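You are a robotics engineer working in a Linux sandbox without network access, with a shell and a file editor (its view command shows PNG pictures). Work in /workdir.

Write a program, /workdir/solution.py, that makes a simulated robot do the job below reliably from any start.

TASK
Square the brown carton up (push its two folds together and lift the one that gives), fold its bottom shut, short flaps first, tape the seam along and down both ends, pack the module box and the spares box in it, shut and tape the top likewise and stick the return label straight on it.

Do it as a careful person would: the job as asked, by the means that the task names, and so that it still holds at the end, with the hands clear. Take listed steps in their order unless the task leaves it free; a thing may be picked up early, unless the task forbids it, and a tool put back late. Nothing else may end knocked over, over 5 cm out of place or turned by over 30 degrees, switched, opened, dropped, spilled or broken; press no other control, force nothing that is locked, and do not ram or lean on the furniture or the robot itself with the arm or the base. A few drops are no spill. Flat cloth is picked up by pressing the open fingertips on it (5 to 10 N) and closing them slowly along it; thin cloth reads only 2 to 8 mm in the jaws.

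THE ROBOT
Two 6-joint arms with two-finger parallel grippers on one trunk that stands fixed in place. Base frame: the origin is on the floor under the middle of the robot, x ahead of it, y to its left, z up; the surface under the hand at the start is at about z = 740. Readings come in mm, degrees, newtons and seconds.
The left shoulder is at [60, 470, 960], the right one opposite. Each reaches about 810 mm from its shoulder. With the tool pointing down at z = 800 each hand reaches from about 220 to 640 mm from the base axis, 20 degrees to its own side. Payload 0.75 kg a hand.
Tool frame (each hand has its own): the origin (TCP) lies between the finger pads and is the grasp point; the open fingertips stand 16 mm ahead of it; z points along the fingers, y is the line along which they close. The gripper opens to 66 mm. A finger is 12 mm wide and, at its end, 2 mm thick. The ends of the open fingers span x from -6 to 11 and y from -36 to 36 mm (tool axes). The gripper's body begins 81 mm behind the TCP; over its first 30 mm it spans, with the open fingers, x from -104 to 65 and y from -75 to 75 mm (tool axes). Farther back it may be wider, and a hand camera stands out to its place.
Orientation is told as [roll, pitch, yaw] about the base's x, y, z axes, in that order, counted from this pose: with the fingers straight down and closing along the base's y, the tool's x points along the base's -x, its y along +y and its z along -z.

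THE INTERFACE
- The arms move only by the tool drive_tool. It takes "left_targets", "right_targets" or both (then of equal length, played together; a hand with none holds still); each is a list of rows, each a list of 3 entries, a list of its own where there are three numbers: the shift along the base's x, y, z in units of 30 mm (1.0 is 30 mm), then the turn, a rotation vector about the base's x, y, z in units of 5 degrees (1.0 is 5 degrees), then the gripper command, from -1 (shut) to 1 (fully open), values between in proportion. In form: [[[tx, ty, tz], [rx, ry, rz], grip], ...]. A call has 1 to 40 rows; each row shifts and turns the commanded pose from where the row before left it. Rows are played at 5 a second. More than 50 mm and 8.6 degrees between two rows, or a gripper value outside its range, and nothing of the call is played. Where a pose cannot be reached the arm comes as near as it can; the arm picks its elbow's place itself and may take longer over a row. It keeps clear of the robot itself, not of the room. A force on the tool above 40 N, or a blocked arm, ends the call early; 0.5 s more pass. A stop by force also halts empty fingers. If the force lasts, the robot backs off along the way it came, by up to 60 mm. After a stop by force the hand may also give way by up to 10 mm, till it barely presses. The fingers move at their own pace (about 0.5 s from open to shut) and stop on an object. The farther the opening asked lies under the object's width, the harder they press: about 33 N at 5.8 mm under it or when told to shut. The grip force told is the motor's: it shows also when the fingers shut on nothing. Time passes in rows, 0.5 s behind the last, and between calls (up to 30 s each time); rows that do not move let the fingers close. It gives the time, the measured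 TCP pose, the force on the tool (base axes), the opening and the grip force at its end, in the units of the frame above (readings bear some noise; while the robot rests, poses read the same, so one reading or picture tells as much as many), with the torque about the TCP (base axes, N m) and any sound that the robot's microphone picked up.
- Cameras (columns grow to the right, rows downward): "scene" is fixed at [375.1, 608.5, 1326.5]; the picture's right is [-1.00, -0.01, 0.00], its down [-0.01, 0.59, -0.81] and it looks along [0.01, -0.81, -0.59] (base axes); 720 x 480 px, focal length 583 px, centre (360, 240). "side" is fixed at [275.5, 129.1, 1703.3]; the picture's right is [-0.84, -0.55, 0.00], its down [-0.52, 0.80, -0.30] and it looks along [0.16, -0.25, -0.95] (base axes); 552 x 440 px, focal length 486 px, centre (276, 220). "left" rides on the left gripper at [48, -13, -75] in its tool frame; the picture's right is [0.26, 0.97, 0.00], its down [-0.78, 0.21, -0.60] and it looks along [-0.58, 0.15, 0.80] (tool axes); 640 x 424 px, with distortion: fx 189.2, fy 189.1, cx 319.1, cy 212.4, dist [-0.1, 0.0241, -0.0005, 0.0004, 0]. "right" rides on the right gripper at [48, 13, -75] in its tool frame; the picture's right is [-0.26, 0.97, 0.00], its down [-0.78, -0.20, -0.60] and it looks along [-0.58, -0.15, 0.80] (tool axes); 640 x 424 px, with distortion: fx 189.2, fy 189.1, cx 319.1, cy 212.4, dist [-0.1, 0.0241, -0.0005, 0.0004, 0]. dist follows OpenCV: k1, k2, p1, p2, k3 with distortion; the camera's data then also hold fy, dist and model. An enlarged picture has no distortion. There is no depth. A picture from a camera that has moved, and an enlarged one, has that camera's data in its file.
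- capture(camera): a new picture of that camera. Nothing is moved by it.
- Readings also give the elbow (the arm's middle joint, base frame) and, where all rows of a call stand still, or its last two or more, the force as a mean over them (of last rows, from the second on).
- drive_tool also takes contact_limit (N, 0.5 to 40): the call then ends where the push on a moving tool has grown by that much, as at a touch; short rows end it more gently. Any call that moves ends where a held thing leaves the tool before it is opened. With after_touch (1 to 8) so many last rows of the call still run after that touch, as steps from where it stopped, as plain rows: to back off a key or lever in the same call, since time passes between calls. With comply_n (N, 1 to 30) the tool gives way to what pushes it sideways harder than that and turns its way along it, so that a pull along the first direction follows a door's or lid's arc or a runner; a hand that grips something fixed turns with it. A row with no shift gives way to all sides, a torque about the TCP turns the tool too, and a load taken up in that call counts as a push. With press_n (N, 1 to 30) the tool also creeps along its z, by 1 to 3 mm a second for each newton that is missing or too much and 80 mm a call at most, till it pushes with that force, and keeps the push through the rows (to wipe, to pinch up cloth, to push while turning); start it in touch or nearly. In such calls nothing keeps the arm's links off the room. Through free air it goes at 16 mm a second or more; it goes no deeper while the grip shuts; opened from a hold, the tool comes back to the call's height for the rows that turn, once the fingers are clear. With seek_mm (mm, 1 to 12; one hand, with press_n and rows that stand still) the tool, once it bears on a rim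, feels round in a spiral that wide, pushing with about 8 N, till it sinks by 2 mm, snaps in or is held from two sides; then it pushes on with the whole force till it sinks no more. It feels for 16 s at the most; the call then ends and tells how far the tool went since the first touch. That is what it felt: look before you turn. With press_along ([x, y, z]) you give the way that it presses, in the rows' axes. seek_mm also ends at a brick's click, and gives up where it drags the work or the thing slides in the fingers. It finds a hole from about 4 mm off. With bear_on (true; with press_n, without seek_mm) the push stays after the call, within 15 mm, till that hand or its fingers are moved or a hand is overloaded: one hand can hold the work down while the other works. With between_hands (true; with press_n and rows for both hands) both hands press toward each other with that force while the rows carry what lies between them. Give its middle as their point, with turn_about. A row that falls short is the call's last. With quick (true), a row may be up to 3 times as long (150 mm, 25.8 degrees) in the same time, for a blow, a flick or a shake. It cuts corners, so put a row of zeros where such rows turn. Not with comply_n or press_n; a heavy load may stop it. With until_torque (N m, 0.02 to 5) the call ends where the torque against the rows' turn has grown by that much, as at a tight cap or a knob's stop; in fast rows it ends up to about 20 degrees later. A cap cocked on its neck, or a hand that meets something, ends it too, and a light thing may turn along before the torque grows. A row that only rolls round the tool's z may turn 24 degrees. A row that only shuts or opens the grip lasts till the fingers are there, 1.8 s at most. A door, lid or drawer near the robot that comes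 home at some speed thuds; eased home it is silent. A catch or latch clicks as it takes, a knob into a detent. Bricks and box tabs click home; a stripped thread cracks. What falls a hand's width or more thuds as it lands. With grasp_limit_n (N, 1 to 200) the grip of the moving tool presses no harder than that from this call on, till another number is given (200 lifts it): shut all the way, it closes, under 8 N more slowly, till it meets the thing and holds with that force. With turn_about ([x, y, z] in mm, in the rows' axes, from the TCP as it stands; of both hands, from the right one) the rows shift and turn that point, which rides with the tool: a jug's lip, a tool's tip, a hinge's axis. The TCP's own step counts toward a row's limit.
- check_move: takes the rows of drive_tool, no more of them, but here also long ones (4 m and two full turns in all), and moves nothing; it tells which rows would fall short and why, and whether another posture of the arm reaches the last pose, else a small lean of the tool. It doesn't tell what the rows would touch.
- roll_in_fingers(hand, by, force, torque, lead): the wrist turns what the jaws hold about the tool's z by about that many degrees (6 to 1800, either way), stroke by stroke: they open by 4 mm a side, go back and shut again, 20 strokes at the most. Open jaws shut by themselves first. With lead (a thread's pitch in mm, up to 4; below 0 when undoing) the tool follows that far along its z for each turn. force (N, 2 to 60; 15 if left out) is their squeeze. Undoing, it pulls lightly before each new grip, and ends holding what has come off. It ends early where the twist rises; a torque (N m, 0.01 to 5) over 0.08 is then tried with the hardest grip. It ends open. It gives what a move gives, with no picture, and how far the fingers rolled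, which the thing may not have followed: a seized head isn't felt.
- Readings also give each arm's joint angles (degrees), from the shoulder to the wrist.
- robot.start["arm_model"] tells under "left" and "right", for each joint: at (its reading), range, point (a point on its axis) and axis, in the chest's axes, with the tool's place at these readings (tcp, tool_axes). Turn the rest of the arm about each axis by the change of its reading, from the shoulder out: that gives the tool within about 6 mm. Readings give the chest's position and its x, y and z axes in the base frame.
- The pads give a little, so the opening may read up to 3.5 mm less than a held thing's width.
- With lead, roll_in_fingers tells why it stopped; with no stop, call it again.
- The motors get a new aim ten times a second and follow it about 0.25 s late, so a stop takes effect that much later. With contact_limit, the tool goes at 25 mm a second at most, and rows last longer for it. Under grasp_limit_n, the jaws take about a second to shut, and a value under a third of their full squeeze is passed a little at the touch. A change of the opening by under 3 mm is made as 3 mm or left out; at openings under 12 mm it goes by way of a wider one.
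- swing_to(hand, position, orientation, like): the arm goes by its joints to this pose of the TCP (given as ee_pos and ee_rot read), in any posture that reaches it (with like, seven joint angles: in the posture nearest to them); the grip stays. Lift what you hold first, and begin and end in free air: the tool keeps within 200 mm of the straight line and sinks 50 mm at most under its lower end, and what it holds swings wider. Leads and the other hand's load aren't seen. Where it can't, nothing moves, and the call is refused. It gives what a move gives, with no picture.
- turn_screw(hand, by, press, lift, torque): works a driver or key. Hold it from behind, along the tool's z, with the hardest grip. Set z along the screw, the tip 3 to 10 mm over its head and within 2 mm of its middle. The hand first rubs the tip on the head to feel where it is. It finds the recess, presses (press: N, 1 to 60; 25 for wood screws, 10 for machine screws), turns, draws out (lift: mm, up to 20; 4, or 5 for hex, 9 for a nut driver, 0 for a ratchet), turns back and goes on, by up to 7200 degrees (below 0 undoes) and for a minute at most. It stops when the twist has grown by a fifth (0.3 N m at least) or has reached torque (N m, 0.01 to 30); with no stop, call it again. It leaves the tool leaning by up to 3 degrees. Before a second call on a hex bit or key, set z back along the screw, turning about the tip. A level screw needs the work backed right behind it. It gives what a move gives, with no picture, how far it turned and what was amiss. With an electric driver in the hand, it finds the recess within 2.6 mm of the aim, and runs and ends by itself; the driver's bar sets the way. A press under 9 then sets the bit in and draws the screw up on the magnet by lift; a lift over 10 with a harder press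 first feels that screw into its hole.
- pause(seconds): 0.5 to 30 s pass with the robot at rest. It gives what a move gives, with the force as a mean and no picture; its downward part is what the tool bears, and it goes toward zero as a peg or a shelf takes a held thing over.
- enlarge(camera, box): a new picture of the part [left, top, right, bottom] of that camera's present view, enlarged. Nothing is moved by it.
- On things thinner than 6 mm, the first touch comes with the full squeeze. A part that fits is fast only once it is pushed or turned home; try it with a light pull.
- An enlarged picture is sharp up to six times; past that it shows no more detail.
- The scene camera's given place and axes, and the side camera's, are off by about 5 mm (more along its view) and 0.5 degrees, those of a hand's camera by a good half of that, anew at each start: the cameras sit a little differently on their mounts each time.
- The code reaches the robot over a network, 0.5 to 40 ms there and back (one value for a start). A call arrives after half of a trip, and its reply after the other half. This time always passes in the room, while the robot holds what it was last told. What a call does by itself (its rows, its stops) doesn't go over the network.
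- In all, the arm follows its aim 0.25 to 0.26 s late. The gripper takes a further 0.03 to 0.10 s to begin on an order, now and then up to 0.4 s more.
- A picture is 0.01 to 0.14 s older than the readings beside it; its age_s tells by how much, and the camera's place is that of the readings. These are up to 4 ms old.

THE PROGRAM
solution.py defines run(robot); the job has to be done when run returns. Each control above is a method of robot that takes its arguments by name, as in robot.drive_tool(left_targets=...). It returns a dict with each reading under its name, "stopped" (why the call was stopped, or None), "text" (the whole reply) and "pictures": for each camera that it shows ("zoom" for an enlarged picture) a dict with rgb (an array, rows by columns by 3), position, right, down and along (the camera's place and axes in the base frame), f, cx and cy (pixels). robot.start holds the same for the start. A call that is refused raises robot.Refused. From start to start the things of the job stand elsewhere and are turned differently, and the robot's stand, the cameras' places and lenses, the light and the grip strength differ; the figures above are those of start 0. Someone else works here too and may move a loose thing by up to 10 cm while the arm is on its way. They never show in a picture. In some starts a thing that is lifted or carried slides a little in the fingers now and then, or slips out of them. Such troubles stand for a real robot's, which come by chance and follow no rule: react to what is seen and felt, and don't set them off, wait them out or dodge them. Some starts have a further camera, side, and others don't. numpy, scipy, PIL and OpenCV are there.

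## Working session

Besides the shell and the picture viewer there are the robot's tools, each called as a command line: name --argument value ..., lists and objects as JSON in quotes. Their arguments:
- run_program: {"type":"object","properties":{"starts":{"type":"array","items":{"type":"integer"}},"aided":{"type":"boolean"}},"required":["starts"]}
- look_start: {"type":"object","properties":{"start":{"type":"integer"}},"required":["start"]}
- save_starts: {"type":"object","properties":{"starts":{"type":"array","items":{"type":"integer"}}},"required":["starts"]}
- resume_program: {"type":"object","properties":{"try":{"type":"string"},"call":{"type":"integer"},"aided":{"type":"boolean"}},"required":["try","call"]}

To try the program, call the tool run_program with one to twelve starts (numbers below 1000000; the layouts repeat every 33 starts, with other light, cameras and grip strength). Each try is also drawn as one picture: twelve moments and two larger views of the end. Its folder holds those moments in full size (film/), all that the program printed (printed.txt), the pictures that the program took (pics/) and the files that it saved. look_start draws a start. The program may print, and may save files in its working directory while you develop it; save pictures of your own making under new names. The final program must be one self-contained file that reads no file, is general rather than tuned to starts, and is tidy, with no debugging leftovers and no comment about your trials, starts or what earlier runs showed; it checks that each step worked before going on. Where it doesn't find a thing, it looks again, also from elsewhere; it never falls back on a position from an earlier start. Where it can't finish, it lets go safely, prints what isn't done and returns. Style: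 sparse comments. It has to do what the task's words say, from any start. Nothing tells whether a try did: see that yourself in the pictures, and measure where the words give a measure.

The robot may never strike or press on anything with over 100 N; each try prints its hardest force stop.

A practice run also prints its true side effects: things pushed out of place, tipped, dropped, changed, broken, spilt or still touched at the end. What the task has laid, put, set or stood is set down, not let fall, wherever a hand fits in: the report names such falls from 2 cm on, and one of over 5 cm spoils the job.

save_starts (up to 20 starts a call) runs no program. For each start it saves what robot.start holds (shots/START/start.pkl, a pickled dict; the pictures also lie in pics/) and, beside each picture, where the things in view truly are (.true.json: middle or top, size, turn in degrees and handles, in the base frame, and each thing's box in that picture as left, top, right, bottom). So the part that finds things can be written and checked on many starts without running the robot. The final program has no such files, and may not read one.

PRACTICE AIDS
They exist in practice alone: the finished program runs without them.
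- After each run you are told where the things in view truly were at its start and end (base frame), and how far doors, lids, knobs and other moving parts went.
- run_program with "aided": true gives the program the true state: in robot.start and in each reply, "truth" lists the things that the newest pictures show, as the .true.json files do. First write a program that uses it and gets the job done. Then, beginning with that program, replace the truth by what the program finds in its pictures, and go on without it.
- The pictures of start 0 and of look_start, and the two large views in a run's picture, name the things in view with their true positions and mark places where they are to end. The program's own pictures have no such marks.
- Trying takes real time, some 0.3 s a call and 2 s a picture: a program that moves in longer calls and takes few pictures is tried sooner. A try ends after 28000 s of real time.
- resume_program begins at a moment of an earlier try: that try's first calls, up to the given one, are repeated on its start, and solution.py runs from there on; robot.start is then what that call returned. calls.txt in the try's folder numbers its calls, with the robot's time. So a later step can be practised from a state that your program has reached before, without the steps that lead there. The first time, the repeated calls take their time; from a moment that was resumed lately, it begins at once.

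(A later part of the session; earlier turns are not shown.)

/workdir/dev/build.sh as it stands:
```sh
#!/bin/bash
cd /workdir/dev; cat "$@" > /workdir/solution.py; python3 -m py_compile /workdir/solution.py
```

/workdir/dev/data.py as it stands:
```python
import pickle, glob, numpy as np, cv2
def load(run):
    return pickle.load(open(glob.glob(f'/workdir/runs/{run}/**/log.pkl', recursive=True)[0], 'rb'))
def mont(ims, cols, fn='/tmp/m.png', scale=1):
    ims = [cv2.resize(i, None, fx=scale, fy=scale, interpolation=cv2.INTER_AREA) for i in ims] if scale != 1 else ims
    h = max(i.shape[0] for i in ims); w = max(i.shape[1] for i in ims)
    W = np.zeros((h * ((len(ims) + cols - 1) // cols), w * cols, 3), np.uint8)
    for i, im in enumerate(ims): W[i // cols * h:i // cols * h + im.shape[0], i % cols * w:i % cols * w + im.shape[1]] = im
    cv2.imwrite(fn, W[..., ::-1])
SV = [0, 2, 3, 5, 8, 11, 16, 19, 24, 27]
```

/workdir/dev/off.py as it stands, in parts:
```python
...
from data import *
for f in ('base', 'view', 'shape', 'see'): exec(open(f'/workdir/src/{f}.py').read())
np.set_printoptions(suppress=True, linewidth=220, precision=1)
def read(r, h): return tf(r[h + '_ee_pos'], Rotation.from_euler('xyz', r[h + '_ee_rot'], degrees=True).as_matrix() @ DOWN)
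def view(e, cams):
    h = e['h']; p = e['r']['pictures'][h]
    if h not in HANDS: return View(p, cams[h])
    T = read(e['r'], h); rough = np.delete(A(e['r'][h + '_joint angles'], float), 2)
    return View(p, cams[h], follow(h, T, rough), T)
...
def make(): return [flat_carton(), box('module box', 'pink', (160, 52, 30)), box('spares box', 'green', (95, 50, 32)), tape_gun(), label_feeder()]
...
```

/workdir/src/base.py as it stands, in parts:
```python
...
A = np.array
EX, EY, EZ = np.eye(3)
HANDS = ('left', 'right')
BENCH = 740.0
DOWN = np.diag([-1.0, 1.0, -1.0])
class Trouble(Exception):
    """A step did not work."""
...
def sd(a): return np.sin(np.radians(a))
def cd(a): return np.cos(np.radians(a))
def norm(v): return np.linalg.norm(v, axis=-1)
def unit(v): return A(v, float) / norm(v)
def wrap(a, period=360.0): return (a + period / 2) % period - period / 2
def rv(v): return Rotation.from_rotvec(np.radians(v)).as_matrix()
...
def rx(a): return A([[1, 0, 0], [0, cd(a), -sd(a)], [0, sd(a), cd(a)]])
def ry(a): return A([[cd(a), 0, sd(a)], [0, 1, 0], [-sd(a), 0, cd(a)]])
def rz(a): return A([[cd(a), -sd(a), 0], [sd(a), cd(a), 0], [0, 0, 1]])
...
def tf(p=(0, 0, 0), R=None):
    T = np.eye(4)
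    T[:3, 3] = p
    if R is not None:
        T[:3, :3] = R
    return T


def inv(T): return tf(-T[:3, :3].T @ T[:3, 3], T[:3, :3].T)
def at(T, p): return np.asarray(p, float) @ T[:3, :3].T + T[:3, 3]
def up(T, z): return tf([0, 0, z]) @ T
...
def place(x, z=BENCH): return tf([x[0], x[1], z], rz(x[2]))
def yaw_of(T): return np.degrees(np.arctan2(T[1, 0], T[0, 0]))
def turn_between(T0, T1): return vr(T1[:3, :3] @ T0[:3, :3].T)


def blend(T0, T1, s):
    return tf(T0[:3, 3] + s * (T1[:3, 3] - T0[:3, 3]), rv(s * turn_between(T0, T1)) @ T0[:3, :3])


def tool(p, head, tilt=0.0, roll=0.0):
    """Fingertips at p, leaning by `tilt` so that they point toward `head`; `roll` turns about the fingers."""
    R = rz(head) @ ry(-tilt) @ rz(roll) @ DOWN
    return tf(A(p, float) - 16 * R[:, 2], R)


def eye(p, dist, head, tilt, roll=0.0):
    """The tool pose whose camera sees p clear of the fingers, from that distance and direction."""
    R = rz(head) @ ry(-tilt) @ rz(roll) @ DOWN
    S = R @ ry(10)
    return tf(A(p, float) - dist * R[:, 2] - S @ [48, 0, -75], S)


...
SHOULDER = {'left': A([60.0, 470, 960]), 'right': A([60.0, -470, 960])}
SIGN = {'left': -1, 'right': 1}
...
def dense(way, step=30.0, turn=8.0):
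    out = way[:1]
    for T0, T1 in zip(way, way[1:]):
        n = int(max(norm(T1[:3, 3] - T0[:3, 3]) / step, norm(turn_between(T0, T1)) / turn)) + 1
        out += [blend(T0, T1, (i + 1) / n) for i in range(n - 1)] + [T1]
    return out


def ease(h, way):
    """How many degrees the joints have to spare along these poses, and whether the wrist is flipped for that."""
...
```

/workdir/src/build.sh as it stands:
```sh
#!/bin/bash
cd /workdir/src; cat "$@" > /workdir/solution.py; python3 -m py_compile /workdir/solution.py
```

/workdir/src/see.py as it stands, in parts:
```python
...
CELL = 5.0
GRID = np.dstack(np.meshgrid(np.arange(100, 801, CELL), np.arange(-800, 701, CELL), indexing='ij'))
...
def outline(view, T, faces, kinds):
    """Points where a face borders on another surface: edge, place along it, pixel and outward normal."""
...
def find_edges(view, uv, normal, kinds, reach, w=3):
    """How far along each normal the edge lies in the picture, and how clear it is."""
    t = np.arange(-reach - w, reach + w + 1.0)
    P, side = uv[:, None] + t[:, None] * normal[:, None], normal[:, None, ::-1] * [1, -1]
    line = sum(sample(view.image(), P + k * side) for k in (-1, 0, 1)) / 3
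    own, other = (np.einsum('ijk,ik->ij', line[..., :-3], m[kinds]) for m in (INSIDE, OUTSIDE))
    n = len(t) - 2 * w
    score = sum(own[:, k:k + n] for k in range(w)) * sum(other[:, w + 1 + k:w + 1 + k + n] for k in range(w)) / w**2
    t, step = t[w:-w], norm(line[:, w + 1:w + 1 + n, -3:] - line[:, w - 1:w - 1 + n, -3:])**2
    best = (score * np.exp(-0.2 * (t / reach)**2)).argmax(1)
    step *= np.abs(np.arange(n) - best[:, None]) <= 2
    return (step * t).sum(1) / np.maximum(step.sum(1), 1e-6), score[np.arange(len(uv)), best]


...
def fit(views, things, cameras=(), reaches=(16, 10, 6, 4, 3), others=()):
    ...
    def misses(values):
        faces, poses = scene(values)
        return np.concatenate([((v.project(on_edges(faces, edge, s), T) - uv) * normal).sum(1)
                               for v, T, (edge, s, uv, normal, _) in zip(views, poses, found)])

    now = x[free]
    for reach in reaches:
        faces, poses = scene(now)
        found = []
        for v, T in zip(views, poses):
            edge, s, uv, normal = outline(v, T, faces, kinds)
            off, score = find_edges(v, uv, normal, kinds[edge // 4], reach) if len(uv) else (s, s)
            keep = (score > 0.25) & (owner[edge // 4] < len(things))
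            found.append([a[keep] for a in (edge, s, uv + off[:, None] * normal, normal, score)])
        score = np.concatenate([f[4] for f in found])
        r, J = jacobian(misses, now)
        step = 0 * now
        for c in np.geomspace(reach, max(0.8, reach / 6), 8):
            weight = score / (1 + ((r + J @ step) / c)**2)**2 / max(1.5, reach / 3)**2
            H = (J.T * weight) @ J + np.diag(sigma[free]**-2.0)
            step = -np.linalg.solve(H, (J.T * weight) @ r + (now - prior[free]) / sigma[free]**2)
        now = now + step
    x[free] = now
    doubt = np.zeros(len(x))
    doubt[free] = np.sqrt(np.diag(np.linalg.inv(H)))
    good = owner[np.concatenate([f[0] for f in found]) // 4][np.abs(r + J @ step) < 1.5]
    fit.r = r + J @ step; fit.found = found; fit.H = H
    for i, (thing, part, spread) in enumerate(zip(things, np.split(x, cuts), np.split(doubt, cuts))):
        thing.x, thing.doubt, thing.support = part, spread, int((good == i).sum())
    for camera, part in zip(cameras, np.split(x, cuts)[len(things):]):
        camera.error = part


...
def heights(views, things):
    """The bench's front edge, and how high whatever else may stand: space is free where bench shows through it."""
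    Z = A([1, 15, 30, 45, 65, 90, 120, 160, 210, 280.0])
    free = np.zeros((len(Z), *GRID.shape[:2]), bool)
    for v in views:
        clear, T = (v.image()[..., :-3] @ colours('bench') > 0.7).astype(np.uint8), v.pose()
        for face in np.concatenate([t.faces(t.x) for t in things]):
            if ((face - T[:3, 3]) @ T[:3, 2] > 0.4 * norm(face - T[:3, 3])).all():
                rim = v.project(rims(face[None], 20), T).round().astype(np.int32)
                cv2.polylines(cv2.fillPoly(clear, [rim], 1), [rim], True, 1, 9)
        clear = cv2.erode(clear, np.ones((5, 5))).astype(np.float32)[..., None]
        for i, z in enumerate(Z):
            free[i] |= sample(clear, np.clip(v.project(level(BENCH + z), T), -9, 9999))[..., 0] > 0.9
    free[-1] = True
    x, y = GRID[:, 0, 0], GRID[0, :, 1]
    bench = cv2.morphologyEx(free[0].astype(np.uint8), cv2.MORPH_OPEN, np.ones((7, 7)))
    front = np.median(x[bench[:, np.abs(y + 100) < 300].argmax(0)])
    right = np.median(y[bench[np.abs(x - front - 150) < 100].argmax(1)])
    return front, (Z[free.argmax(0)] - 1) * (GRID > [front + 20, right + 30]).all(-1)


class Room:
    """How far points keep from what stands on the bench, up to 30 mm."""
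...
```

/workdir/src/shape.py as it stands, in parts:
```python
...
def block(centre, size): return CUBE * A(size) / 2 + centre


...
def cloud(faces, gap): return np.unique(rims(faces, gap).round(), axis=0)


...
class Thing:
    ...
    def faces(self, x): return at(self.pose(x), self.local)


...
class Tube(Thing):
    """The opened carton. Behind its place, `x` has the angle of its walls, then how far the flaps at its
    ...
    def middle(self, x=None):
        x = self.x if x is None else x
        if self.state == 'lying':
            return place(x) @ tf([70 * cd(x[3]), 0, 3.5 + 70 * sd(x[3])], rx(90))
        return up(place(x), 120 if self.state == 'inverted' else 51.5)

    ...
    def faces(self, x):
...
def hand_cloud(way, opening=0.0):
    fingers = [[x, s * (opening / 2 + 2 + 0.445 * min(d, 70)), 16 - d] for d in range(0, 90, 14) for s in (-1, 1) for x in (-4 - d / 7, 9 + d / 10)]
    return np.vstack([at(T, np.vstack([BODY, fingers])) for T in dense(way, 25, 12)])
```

```bash
cd /workdir/src; python3 - <<'EOF'
s=open('see.py').read()
s=s.replace("right = np.median(y[bench[np.abs(x - front - 150) < 100].argmax(1)])","right = y[bench[np.abs(x - front - 150) < 100].argmax(1)].max()")
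s=s.replace('''    """How far along each normal the edge lies in the picture, and how clear it is."""''','''    """How far along each normal the edge lies in the picture, how clear it is, and whether the place is in plain view."""''')
s=s.replace("score[np.arange(len(uv)), best]\n","score[np.arange(len(uv)), best], (own + other).mean(1) > 0.7\n")
s=s.replace('''        found = []
        for v, T in zip(views, poses):
            edge, s, uv, normal = outline(v, T, faces, kinds)
            off, score = find_edges(v, uv, normal, kinds[edge // 4], reach) if len(uv) else (s, s)
''','''        found, absent = [], []
        for v, T in zip(views, poses):
            edge, s, uv, normal = outline(v, T, faces, kinds)
            off, score, plain = find_edges(v, uv, normal, kinds[edge // 4], reach) if len(uv) else (s, s, s > 0)
            absent += list(owner[edge // 4][plain & (score <= 0.25)])
''')
s=s.replace("np.abs(r + J @ step) < 1.5]","np.abs(r + J @ step) < 2]")
s=s.replace("int((good == i).sum())\n","int((good == i).sum())\n        thing.match = thing.support / (thing.support + absent.count(i) + 5)\n")
open('see.py','w').write(s)
EOF
cat > ways.py <<'EOF'

# ---------------------------------------------------------------- the ways of the hands

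def bearing(h, p): return np.degrees(np.arctan2(*(A(p)[:2] - SHOULDER[h][:2])[::-1]))
def spare(ways): return min(ease(h, way)[0] for h, way in ways.items())


def easiest(h, ways, enough=12):
    best = -999, None
    for way in ways:
        best = max(best, (ease(h, way)[0], way), key=lambda pair: pair[0])
        if best[0] > enough:
            break
    return best[1]


def dragging(C0, C1):
    """Two fingertips press on the flat carton and slide it from C0 to C1."""
    path, ways = [blend(C0, C1, s) for s in np.linspace(0, 1, 7)], {}
    for h, p in (('left', [-45, -20, 9]), ('right', [175, 0, 12])):
        head = bearing(h, at(path[3], p)) - yaw_of(path[3])
        tools = [tool(p, head + aside, tilt) for aside in (0, 25, -25) for tilt in (15, 30, 42, 52)]
        ways[h] = easiest(h, ([up(C0 @ T, 70)] + [C @ T for C in path] + [up(C1 @ T, 70)] for T in tools))
    return ways


def at_left_fold(C, x, z, tilt=30): return C @ tool([x, 0, z], 0, tilt, 90)
def at_right_fold(C, x, z, tilt=35): return C @ tool([x, 0, z], 180, tilt, -90)
def right_fold(a): return A([100 + 140 * cd(a), 0, 3.5 + 140 * sd(a)])


def lifting(C, a, above=0):
    """The fingertips in the groove of the right fold, with the walls at the angle a."""
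    x, _, z = right_fold(a) + 2 * A([cd(a / 2), 0, sd(a / 2)])
    return at_right_fold(C, x, z + above, np.interp(a, [0, 40, 80, 120], [35, 50, 50, 35]))


def squaring(C):
    left = (-120, 90), (-110, 0), (-100, 0, 46), (-115, 8, 46), (-125, 40, 40), (-210, 190, 30)
    return {'left': [at_left_fold(C, *p) for p in left],
            'right': [at_right_fold(C, 260, 90), at_right_fold(C, 250, 0)] + [lifting(C, a) for a in (0, 40, 80, 120, 135)]}


def standing(tube, station):
    """The right hand pinches the upper wall of the lying tube and stands the tube on end; also the tube's poses."""
    M, E, a = tube.middle(), up(place(station), 120), tube.x[3]
    path = [up(blend(M, E, s), np.interp(s, [0, 0.3, 0.7, 1], [25, 60, 45, 15])) for s in np.linspace(0, 1, 11)] + [E]

    def pinch(depth, askew=0):
        return tf([70 * cd(a), 70 * sd(a) + 1.75, 120], rx(-askew)) @ tf([0, askew, 16 - depth], DOWN)

    way = [up(M @ pinch(-20, 18), 60), M @ pinch(-12, 18), M @ pinch(50, 18)] + [T @ pinch(88) for T in [M, *path, up(E, 105)]]
    return easiest('right', ([T @ tf(R=rz(roll)) for T in way] for roll in (0, 180))), path


DIAGONAL = unit([89.4, -59.4, 0])


def fork(M, h, tilt, out=0.0):
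    """Half open fingers astride one of the two upright edges on the carton's DIAGONAL."""
    head = 45 + 90 * SIGN[h]
    return M @ tool(SIGN[h] * A([103.5, -73.5, 0]) + (20 - out - 6 * abs(cd(tilt))) * rz(head)[:, 0], head, tilt, 180)


def flipping(x0, x1, sense):
    """Both hands turn the carton over about its diagonal, from the place x0 to x1; also the carton's poses."""
    swerve = wrap(x1[2] - x0[2] + 67.2, 180)

    def pose(s, z):
        x = A(x0[:2]) + s * (A(x1[:2]) - x0[:2])
        return tf([*x, BENCH + z], rz(x0[2] + s * swerve) @ rv(sense * 180 * s * DIAGONAL)), 90 - 35 * cd(180 * s)

    over = [pose(s, np.interp(s, [0, 0.15, 0.7, 1], [167, 220, 220, 160])) for s in np.linspace(0, 1, 19)]
    path = [pose(0, 97), pose(0, 147), *over, pose(1, 90), pose(1, 70)]
    first, last = path[0][0], path[-1][0]
    return {h: [up(fork(first, h, 55, 45), 60), fork(first, h, 55, 35)] + [fork(M, h, tilt) for M, tilt in path]
            + [fork(last, h, 125, 35), up(fork(last, h, 125, 35), 100)] for h in HANDS}, [M for M, _ in path]


def on_flap(U, side, a, x, tilt=0, roll=0, r=45):
    """Fingers astride a long flap that is folded in by a."""
    return U @ tf([0, 71.75 * side, 0], rx(side * a)) @ tool([x, 0, r], 0, tilt, roll)


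def over_flap(a, r):
    """How far inward and up from its crease a fingertip lies on a flap that is folded in by a."""
    return r * sd(a) - 3.5 * cd(a), r * cd(a) + 3.5 * sd(a)


def carrying(thing, P, Q, high, turn, tilt):
    """Take a box at P from above and set it down at Q."""
    G = tf(R=rz(turn)) @ tool([-15 + 1.3 * tilt, 0, thing.size[2] - 16], 0, tilt)
    return [up(P @ G, 75), P @ G, up(P @ G, BENCH + high - P[2, 3]), up(Q @ G, BENCH + high - Q[2, 3]), Q @ G]


GUN_GRIP = tf([-44, -17, 26], ry(-43) @ rz(180) @ DOWN)
TAPE_PASS = (150, 0, 25), (116, -45, 35), (116, 14, 30), (0, 14, 0), (-112, 14, -45), (-116, -60, -58), (-140, -60, -30), (-140, 50, -25)


def rolling(U, x, z, lean):
    """The gun's pose with its roller at x, z in the plane of the seam."""
    R = rz(180) @ ry(-lean) @ np.column_stack([-EZ, -EX, EY])
    return U @ tf([x, 0, z], R) @ tf(-ROLLER - [0, 0, 29])


def on_label(P, y, z=0, tilt=68, roll=90): return P @ tool([0, y, z], 90, tilt, roll)
def label_place(U): return U @ tf([0, -33, 1.75], rz(-90))
def laying(Q, a, roll): return on_label(Q, 50 - 85 * cd(a), 85 * sd(a) + 1, 62 + a / 5, roll)


def labelling(P, Q):
    def way(roll):
        take = [on_label(P, y, z, roll=roll) for y, z in ((-100, 60), (-70, 8), (-35, 0), (-36, 12), (-45, 50), (-100, 110))]
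        return take + [up(laying(Q, 32, roll), 50), laying(Q, 30, roll), laying(Q, 6, roll), on_label(Q, -120, 80, 62, roll)]

    roll = max((90, -90), key=lambda r: ease('left', way(r))[0])
    return way(roll), roll
EOF
cat > plan.py <<'EOF'

# ---------------------------------------------------------------- planning

def footprint(*clouds, below=55):
    """A map of what these clouds of points sweep, low over the bench."""
    out = np.zeros(GRID.shape[:2], np.float32)
    for P in clouds:
        P = P[P[:, 2] < BENCH + below, :2]
        if len(P):
            cv2.fillConvexPoly(out, cv2.convexHull(np.rint((P - GRID[0, 0]) / CELL).astype(np.int32)[:, ::-1].copy()), below)
    return out


def places(xs, ys, yaws): return np.stack(np.meshgrid(xs, ys, yaws), -1).reshape(-1, 3).astype(float)


def spread_out(X, P):
    """The points P of a thing's own frame, at each of the places X."""
    c, s = cd(X[:, 2:]), sd(X[:, 2:])
    return np.dstack([X[:, :1] + c * P[:, 0] - s * P[:, 1], X[:, 1:2] + s * P[:, 0] + c * P[:, 1], 0 * c + P[:, 2] + BENCH])


def low(P, below):
    """The lowest of these points in each square centimetre."""
    P = P[np.argsort(P[:, 2])]
    P = P[P[:, 2] < below]
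    return P[np.unique((P[:, :2] / 10).round(), axis=0, return_index=True)[1]]


def tube_cloud(tube, path):
    P = at(inv(tube.middle()), cloud(tube.faces(tube.x), 30))
    return np.vstack([at(M, P) for M in path])


def plan_squaring(flat, boxes, room, front, station):
    """Where to square the carton up, and the clouds of points that this sweeps."""
    C0, slab = flat.pose(), cloud(flat.local, 15)
    tubes = [Tube('lying', [0, 0, 0], a) for a in (45, 90, 135)]
    hands = [low(hand_cloud(way), 130) for way in squaring(np.eye(4)).values()]
    parts = hands + [low(np.vstack([slab] + [cloud(t.faces(t.x), 20) - BENCH * EZ for t in tubes]), 130)]
    X = np.vstack([flat.x, places(np.arange(280, 500, 15), np.arange(-230, 61, 15), np.arange(-125, -34, 7.5))])
    X = X[(spread_out(X, A([[-110, 0, 0], [255, 0, 0]]))[..., 0].min(1) > front + 30) & (X[:, 0] + 70 * cd(X[:, 2]) > front + 95)]
    clear = A([room(P).min() for x in np.array_split(X, 40) for P in spread_out(x, np.vstack(parts))])
    X, clear = X[clear >= 10], clear[clear >= 10]
    cost = norm(X[:, :2] - flat.x[:2]) + 2 * np.abs(X[:, 2] - flat.x[2])
    cost += 80 * (cost > 0) - 14 * clear.clip(0, 25)
    for thing in boxes:
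        P = np.vstack(parts)
        cost += 150 * (Room(0 * GRID[..., 0], [thing])(spread_out(X, P[P[:, 2] < 55])).min(1) < 15)
    near = room(at(C0, slab)).clip(0, 10) - 5
    for x in X[np.argsort(cost)]:
        C, tube = place(x), Tube('lying', x, 80)
        swept = A([at(blend(C0, C, s), slab) for s in np.linspace(0, 1, 9)])
        if (room(swept) < near).any() or spare(squaring(C)) < 8:
            continue
        way, path = standing(tube, station)
        carried = tube_cloud(tube, path)
        if ease('right', way)[0] > 8 and room(carried).min() > 10 and room(hand_cloud(way, 66)).min() > 10 and spare(dragging(C0, C)) > 4:
            return x, [swept.reshape(-1, 3), carried] + [at(C, P) for P in parts]
    raise Trouble('there is no room to square the carton up')


def plan_flip(tube, room, front):
    """The ways of the hands and of the carton for turning it over."""
    best = -999, None
    shape = at(inv(up(tube.pose(), 97)), cloud(tube.faces(tube.x), 30))
    X = places(np.arange(max(340, front + 120), 461, 20), np.arange(-170, -69, 20), tube.x[2] - 67 + A([-24, -12, 0, 12, 24]))
    for x in X[np.argsort(norm(X - tube.x[:3] - [-10, 40, -67]))]:
        for sense in (1, -1):
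            ways, path = flipping(tube.x, x, sense)
            clear = min(room(np.vstack([at(M, shape) for M in path[-8:]])).min(),
                        *(room(hand_cloud(way[-5:], 40)).min() for way in ways.values()))
            if clear - 10 > best[0]:
                best = max(best, (min(spare(ways), clear - 10), (x, ways, path)), key=lambda pair: pair[0])
        if best[0] > 7:
            break
    if best[0] < 1:
        raise Trouble('there is no room to turn the carton over')
    return best[1]


def plan_carry(h, thing, P, Q, room, heights=(75, 115, 215, 290), tilts=(10, 0, 20, 30)):
    """A way on which that hand brings the box from P to Q, or None."""
    shape = cloud(thing.local, 20)
    for high in heights:
        if room(A([at(tf([*T[:2, 3], BENCH + high], T[:3, :3]), shape) for T in dense([P, Q], 20)])).min() > 15:
            break
    for tilt in tilts:
        ways = [carrying(thing, P, Q @ tf(R=rz(about)), high, turn, tilt) for turn in (0, 180) for about in (0, 180)]
        for way in sorted(ways, key=lambda way: norm(turn_between(way[2], way[3]))):
            if ease(h, way)[0] > 4 and room(hand_cloud(way[:2], 66)).min() >= 5:
                return way


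def plan_parking(thing, room, keep_out, front, wanted=None):
    """A hand, its way and a free place for the box; `wanted` is a further test of that place."""
    shape = np.vstack([cloud(thing.local, 15), cloud(block([0, 0, 20], [30, 90, 10]), 15)])
    X = places(np.arange(front + 30, 600, 15), np.arange(-120, 451, 15), np.arange(0, 180, 22.5))
    P = spread_out(X, low(shape, 50))
    clear = np.minimum(room(P).min(1), Room(keep_out, [])(P).min(1))
    on_bench = spread_out(X, thing.local.reshape(-1, 3))[..., 0].min(1) > front - 10
    far = norm(X[:, :2] - SHOULDER['right'][:2])
    cost = (far.clip(540) if wanted else 0.3 * norm(X[:, :2] - thing.x[:2]) + 100 * (far > 575)) - 4 * clear
    order = np.argsort(cost)
    for x in X[order[((clear >= 15) & on_bench & (norm(X[:, :2] - SHOULDER['left'][:2]) < 660))[order]]][:150]:
        for h in HANDS:
            way = plan_carry(h, thing, thing.pose(), place(x), room)
            if way and room(hand_cloud(way[3:], 66)).min() >= 10 and (not wanted or wanted(place(x))):
                return h, way
    raise Trouble(f'there is no place for the {thing.name}')
EOF
cd ../dev; sed -i "s/for f in ('base', 'view', 'shape', 'see'):/for f in ('base', 'view', 'shape', 'see', 'ways', 'plan'):/" off.py; cat > p1.py <<'EOF'
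exec(open('off.py').read())
ims = []
for s in map(int, sys.argv[1:]):
    X, _, front, H = pickle.load(open(f'/tmp/cal{s}.pkl', 'rb')); T = make(); H[:, GRID[0, :, 1] < -500] = 0
    for th, x in zip(T, X): th.x = x
    flat, module, spares, gun, feeder = T; t0 = time.time()
    st = A([np.clip(front + 170, 380, 430), -178, -46]); room = Room(H, [gun, feeder])
    try:
        x, clouds = plan_squaring(flat, [module, spares], room, front, st)
    except Trouble as e: print(s, e); continue
    P = np.vstack(clouds[2:])
    print(s, 'from', flat.x.round(), 'to', x.round(), 'room', room(P).min(), f'{time.time() - t0:.0f}s', end=' ')
    try:
        xf, ways, path = plan_flip(Tube('inverted', st + [-5, 10, 4], 90, [90] * 4), room, front)
        print('flip', xf, round(spare(ways)), [room(hand_cloud(w, 40)).min() for w in ways.values()], f'{time.time() - t0:.0f}s', end=' ')
    except Trouble as e: print(e, end=' ')
    for state in ('inverted', 'upright'):
        U = Tube(state, st).rim(); G = dense([rolling(U, *p) for p in TAPE_PASS])
        gc = np.vstack([at(g, cloud(gun.local, 20)) for g in G]); hc = hand_cloud([g @ GUN_GRIP for g in G], 22)
        r2 = Room(H, [feeder]); print('tape', r2(gc).min(), r2(hc).min(), round(gc[:, 2].min()), round(ease('right', [g @ GUN_GRIP for g in G])[0]), end=' ')
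    w, roll = labelling(up(feeder.pose(), 75), label_place(U)); print('label', round(ease('left', w)[0]), Room(H, [Tube('upright', st, 90, [90] * 4)])(hand_cloud(w[:6], 26)).min(), 'gun', round(ease('right', [gun.pose() @ GUN_GRIP, up(gun.pose() @ GUN_GRIP, 150)])[0]))
    K = footprint(*clouds, gc)
    im = cv2.applyColorMap(np.clip(np.sqrt(H) * 15, 0, 255).astype(np.uint8), cv2.COLORMAP_JET)[..., ::-1].copy(); im[H == 0] = 255; im[GRID[..., 0] < front] = 190; im[K > 0] = (255, 230, 160)
    im = cv2.resize(im, None, fx=2, fy=2, interpolation=cv2.INTER_NEAREST)
    for th, xx, c in [(t, t.x, (0, 0, 0)) for t in T] + [(flat, x, (255, 0, 0))]:
        for f in th.faces(xx): cv2.polylines(im, [((f[:, :2] - GRID[0, 0]) / CELL * 2)[:, ::-1].astype(np.int32)], True, c)
    ims.append(im[::-1, ::-1])
mont(ims, 3, f'/tmp/m{sys.argv[1]}.png')
EOF
export OMP_NUM_THREADS=1; (timeout 500 python3 p1.py 0 2 3 5 8 > /tmp/o1 2>&1 &  timeout 500 python3 p1.py 11 16 19 24 27 > /tmp/o2 2>&1; wait); cat /tmp/o1 /tmp/o2
```

```text
0 from [ 450. -181. -125.] to [ 370. -170. -102.] room 17.342077726786556 0s flip [ 410. -130. -109.] 9 [np.float64(30.0), np.float64(21.975171828911016)] 1s tape 20.0 30.0 832 34 tape 5.0 30.0 763 32 label 17 30.0 gun 30
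2 from [ 372. -172.  -40.] to [ 370. -170. -102.] room 30.0 0s flip [ 400. -130. -109.] 8 [np.float64(30.0), np.float64(21.975171828911016)] 0s tape 30.0 30.0 832 34 tape 30.0 30.0 763 31 label 18 30.0 gun 34
3 from [ 385. -143.  -79.] to [ 325. -185. -102.] room 14.682675026591028 0s flip [ 360. -130. -121.] 13 [np.float64(30.0), np.float64(21.975171828911016)] 1s tape 20.0 30.0 832 33 tape 15.0 25.0 763 29 label 19 30.0 gun 21
5 from [ 476.  -83. -109.] to [385.  25. -80.] room 25.0 0s flip [ 420. -130. -133.] 22 [np.float64(30.0), np.float64(22.475171828911016)] 1s tape 30.0 30.0 832 35 tape 30.0 30.0 763 33 label 8 30.0 gun -3
8 from [465. -99. -76.] to [430. -65. -95.] room 23.66004244365297 0s flip [ 415. -130. -121.] 17 [np.float64(30.0), np.float64(18.818455010915955)] 0s tape 30.0 30.0 832 35 tape 30.0 30.0 763 33 label 0 30.0 gun 31
11 from [ 362.  -53. -112.] to [ 385.  -95. -110.] room 30.0 0s flip [ 360. -130. -121.] 13 [np.float64(30.0), np.float64(27.818455010915955)] 1s tape 30.0 30.0 832 33 tape 30.0 30.0 763 29 label 19 30.0 gun 10
16 there is no room to square the carton up
19 there is no room to square the carton up
24 from [ 335. -174.  -77.] to [ 310. -155. -102.] room 20.0 0s flip [ 360. -130. -121.] 13 [np.float64(28.727162875828185), np.float64(21.975171828911016)] 0s tape 30.0 30.0 832 33 tape 30.0 30.0 763 29 label 19 30.0 gun -15
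27 from [ 440. -140.  -87.] to [ 325. -125. -110.] room 25.0 0s flip [ 360. -130. -121.] 13 [np.float64(30.0), np.float64(20.0)] 0s tape 30.0 30.0 832 33 tape 30.0 30.0 763 29 label 19 30.0 gun 21
```

```bash
cd /workdir; cat build.sh; wc -l src/*.py dev/*.py; cat src/base.py
```

```text
   194 src/arm.py
   187 src/base.py
    26 src/hook.py
   110 src/plan.py
   205 src/see.py
   142 src/shape.py
    24 src/t_sv.py
    90 src/view.py
   117 src/ways.py
     7 dev/a1.py
    17 dev/a2.py
    25 dev/a3.py
    18 dev/a4.py
    44 dev/a5.py
    10 dev/a6.py
    10 dev/a7.py
     7 dev/an.py
    36 dev/an_cal.py
    32 dev/an_cal2.py
    21 dev/an_cal3.py
    36 dev/an_col.py
    10 dev/an_fl.py
    24 dev/an_fr.py
    20 dev/an_gun.py
    24 dev/an_id.py
    20 dev/an_id2.py
    27 dev/an_id3.py
     9 dev/an_k.py
    35 dev/an_st.py
    21 dev/an_st2.py
    10 dev/data.py
    13 dev/dbg.py
    30 dev/dry.py
    27 dev/geo.py
    30 dev/gun0.py
    73 dev/job0.py
   142 dev/job1.py
    63 dev/job2.py
    55 dev/job3.py
    13 dev/job4.py
    23 dev/lay.py
   214 dev/lib0.py
   325 dev/lib1.py
    28 dev/off.py
    28 dev/p1.py
    16 dev/rect.py
     9 dev/resume.py
     4 dev/state.py
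     6 dev/t_a.py
    11 dev/t_b.py
    11 dev/t_c.py
    23 dev/t_cal.py
    12 dev/t_f.py
    25 dev/t_g.py
    16 dev/t_g2.py
    19 dev/t_h.py
    18 dev/t_id.py
    12 dev/t_k.py
    25 dev/t_sq.py
    31 dev/t_sq2.py
    27 dev/t_sq3.py
    29 dev/t_sq4.py
    26 dev/t_sq5.py
    38 dev/t_sq6.py
    21 dev/t_x.py
   132 dev/vis0.py
  3133 total
"""Erects, packs, tapes and labels a carton with two arms. Lengths are in mm, angles in degrees, forces in N."""
import cv2
import numpy as np
from scipy.spatial.transform import Rotation

A = np.array
EX, EY, EZ = np.eye(3)
HANDS = ('left', 'right')
BENCH = 740.0
DOWN = np.diag([-1.0, 1.0, -1.0])


class Trouble(Exception):
    """A step did not work."""


# ---------------------------------------------------------------- geometry

def sd(a): return np.sin(np.radians(a))
def cd(a): return np.cos(np.radians(a))
def norm(v): return np.linalg.norm(v, axis=-1)
def unit(v): return A(v, float) / norm(v)
def wrap(a, period=360.0): return (a + period / 2) % period - period / 2
def rv(v): return Rotation.from_rotvec(np.radians(v)).as_matrix()
def vr(R): return np.degrees(Rotation.from_matrix(R).as_rotvec())
def rx(a): return A([[1, 0, 0], [0, cd(a), -sd(a)], [0, sd(a), cd(a)]])
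def ry(a): return A([[cd(a), 0, sd(a)], [0, 1, 0], [-sd(a), 0, cd(a)]])
def rz(a): return A([[cd(a), -sd(a), 0], [sd(a), cd(a), 0], [0, 0, 1]])
def axes(z, y): return np.column_stack([np.cross(y, z), y, z])


def tf(p=(0, 0, 0), R=None):
    T = np.eye(4)
    T[:3, 3] = p
    if R is not None:
        T[:3, :3] = R
    return T


def inv(T): return tf(-T[:3, :3].T @ T[:3, 3], T[:3, :3].T)
def at(T, p): return np.asarray(p, float) @ T[:3, :3].T + T[:3, 3]
def up(T, z): return tf([0, 0, z]) @ T
def back(T, d): return T @ tf([0, 0, -d])
def tip(T): return at(T, [0, 0, 16])
def nudge(T, x): return T @ tf(x[:3], rv(x[3:6]))
def place(x, z=BENCH): return tf([x[0], x[1], z], rz(x[2]))
def yaw_of(T): return np.degrees(np.arctan2(T[1, 0], T[0, 0]))
def turn_between(T0, T1): return vr(T1[:3, :3] @ T0[:3, :3].T)


def blend(T0, T1, s):
    return tf(T0[:3, 3] + s * (T1[:3, 3] - T0[:3, 3]), rv(s * turn_between(T0, T1)) @ T0[:3, :3])


def tool(p, head, tilt=0.0, roll=0.0):
    """Fingertips at p, leaning by `tilt` so that they point toward `head`; `roll` turns about the fingers."""
    R = rz(head) @ ry(-tilt) @ rz(roll) @ DOWN
    return tf(A(p, float) - 16 * R[:, 2], R)


def eye(p, dist, head, tilt, roll=0.0):
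    """The tool pose whose camera sees p clear of the fingers, from that distance and direction."""
    R = rz(head) @ ry(-tilt) @ rz(roll) @ DOWN
    S = R @ ry(10)
    return tf(A(p, float) - dist * R[:, 2] - S @ [48, 0, -75], S)


# ---------------------------------------------------------------- kinematics

SHOULDER = {'left': A([60.0, 470, 960]), 'right': A([60.0, -470, 960])}
SIGN = {'left': -1, 'right': 1}
UPPER, FORE, HAND, BEND = np.hypot(300, 60), 300.0, 200.0, np.degrees(np.arctan2(60, 300))
LIMITS = A([[-175, -104, 2, -175, -105, -175], [175, 70, 178, 175, 126, 175]], float)
STIFF = np.radians([77, 265, 227, 45, 55, 20])
FRICTION = A([0.13, 0.65, 0.4, 0.18, 0.13, 0.17])


def chain(h, q):
    """The tool's pose, and a point and the direction of each joint's axis."""
    s = SIGN[h]
    R0 = rz(s * q[0])
    elbow = SHOULDER[h] + R0 @ ry(q[1]) @ [60, 0, 300]
    R2 = R0 @ ry(q[1] + q[2])
    w = elbow + FORE * R2[:, 2]
    R3 = R2 @ rz(s * q[3])
    R = R3 @ ry(q[4]) @ rz(s * q[5])
    return (tf(w + HAND * R[:, 2], R), A([SHOULDER[h], SHOULDER[h], elbow, w, w, w]),
            A([s * EZ, R0[:, 1], R0[:, 1], s * R2[:, 2], R3[:, 1], s * R[:, 2]]))


def fk(h, q): return chain(h, q)[0]
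def foot(h, error): return nudge(tf(SHOULDER[h]), error[6:12]) @ tf(-SHOULDER[h])


def ik(h, T, flip=False):
    s = SIGN[h]
    w = T[:3, 3] - HAND * T[:3, 2] - SHOULDER[h]
    d = norm(w)
    if not 100 < d < UPPER + FORE - 0.5:
        return None
    head, slope = np.degrees(np.arctan2([w[1], np.hypot(w[0], w[1])], [w[0], w[2]]))
    a, b = np.degrees(np.arccos([(UPPER**2 + d**2 - FORE**2) / (2 * UPPER * d),
                                 (UPPER**2 + FORE**2 - d**2) / (2 * UPPER * FORE)]))
    M = (rz(head) @ ry(slope - a + 180 - b)).T @ T[:3, :3]
    q4, q5, q6 = np.degrees(np.arctan2([M[1, 2], np.hypot(M[0, 2], M[1, 2]), M[2, 1]], [M[0, 2], M[2, 2], -M[2, 0]]))
    if flip:
        q4, q5, q6 = wrap(q4 + 180), -q5, wrap(q6 + 180)
    return A([s * head, slope - a - BEND, 180 - b + BEND, s * q4, q5, s * q6])


def follow(h, T, q0):
    """The joint angles for T that lie nearest to q0."""
    q = ik(h, T)
    if q is None:
        return None
    both = q, q * [1, 1, 1, 1, -1, 1] + [0, 0, 0, 180, 0, 180]
    return min((q0 + wrap(c - q0) for c in both), key=lambda c: np.abs(c - q0).sum())


def dense(way, step=30.0, turn=8.0):
    out = way[:1]
    for T0, T1 in zip(way, way[1:]):
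        n = int(max(norm(T1[:3, 3] - T0[:3, 3]) / step, norm(turn_between(T0, T1)) / turn)) + 1
        out += [blend(T0, T1, (i + 1) / n) for i in range(n - 1)] + [T1]
    return out


def ease(h, way):
    """How many degrees the joints have to spare along these poses, and whether the wrist is flipped for that."""
    way, best = dense(way), (-99.0, False)
    for flip in (False, True):
        Q = [ik(h, way[0], flip)]
        for T in way:
            if Q[-1] is not None:
                Q.append(follow(h, T, Q[-1]))
        if Q[-1] is None:
            break
        Q = A(Q)
        spare = min((Q - LIMITS[0]).min(), (LIMITS[1] - Q).min(), Q[:, 2].min() - BEND - 5,
                    45 - np.abs(np.diff(Q, axis=0)).max(), 2 * np.abs(Q[:, 4]).min() - 8)
        best = max(best, (float(spare), flip))
        if spare > 10:
            break
    return best


OUTLINE = A([[x, s * y, z] for s in (-1, 1) for x, y, z in
             ((0, 36, 16), (18, 75, -78), (-18, 75, -78), (65, 30, -65), (-104, 24, -95), (-104, 24, -140),
              (35, 35, -230), (-35, 35, -230))], float)


def swing(h, q0, q1, floor):
    """Joint angles from q0 to q1: the wrist goes round the shoulder, with the whole hand above `floor`."""
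    wrists = [at(fk(h, q), [0, 0, -HAND]) - SHOULDER[h] for q in (q0, q1)]
    w0, w1 = (A([norm(w[:2]), w[2]]) for w in wrists)
    n = int(max(np.abs(q1 - q0).max() / 4, norm(w1 - w0) / 25)) + 1

    def angles(s, more):
        w = w0 + s * (w1 - w0) + more
        w *= min(1, (UPPER + FORE - 1) / norm(w))
        q = q0 + s * (q1 - q0)
        q[1:3] = ik(h, tf(SHOULDER[h] + [w[0], 0, w[1] + HAND]))[1:3]
        return q

    def lack(q):
        P = at(fk(h, q), OUTLINE)
        return np.maximum([150 - norm((P - SHOULDER[h])[:, :2]).min(), floor - P[:, 2].min()], 0)

    def rise(s, more):
        return [angles(s, more * k) for k in np.arange(0, 1, 25 / max(norm(more), 25))]

    S, more = np.linspace(0, 1, n + 1), np.zeros((n + 1, 2))
    for _ in range(3):
        more += [lack(angles(s, m)) for s, m in zip(S, more)]
    return A(rise(0, more[0]) + [angles(s, m) for s, m in zip(S, more)] + rise(1, more[-1])[::-1])


def lead(h, q, push=np.zeros(3), point=(0, 0, 16), load=(0, (0, 0, 0))):
    """How far the soft joints must be aimed ahead to bear the arm, a load and a push at a point of the tool."""
    T, P, ax = chain(h, q)

    def torque(p, force, n=6):
        return (ax * np.cross(p - P, force)).sum(1) * (np.arange(6) < n) / 1000

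    return (torque(P[2], 5.5 * EZ, 2) + torque(P[3], 7 * EZ, 3) + torque(at(T, point), push)
            + torque(at(T, load[1]), load[0] * EZ)) / STIFF
cat: build.sh: No such file or directory
```

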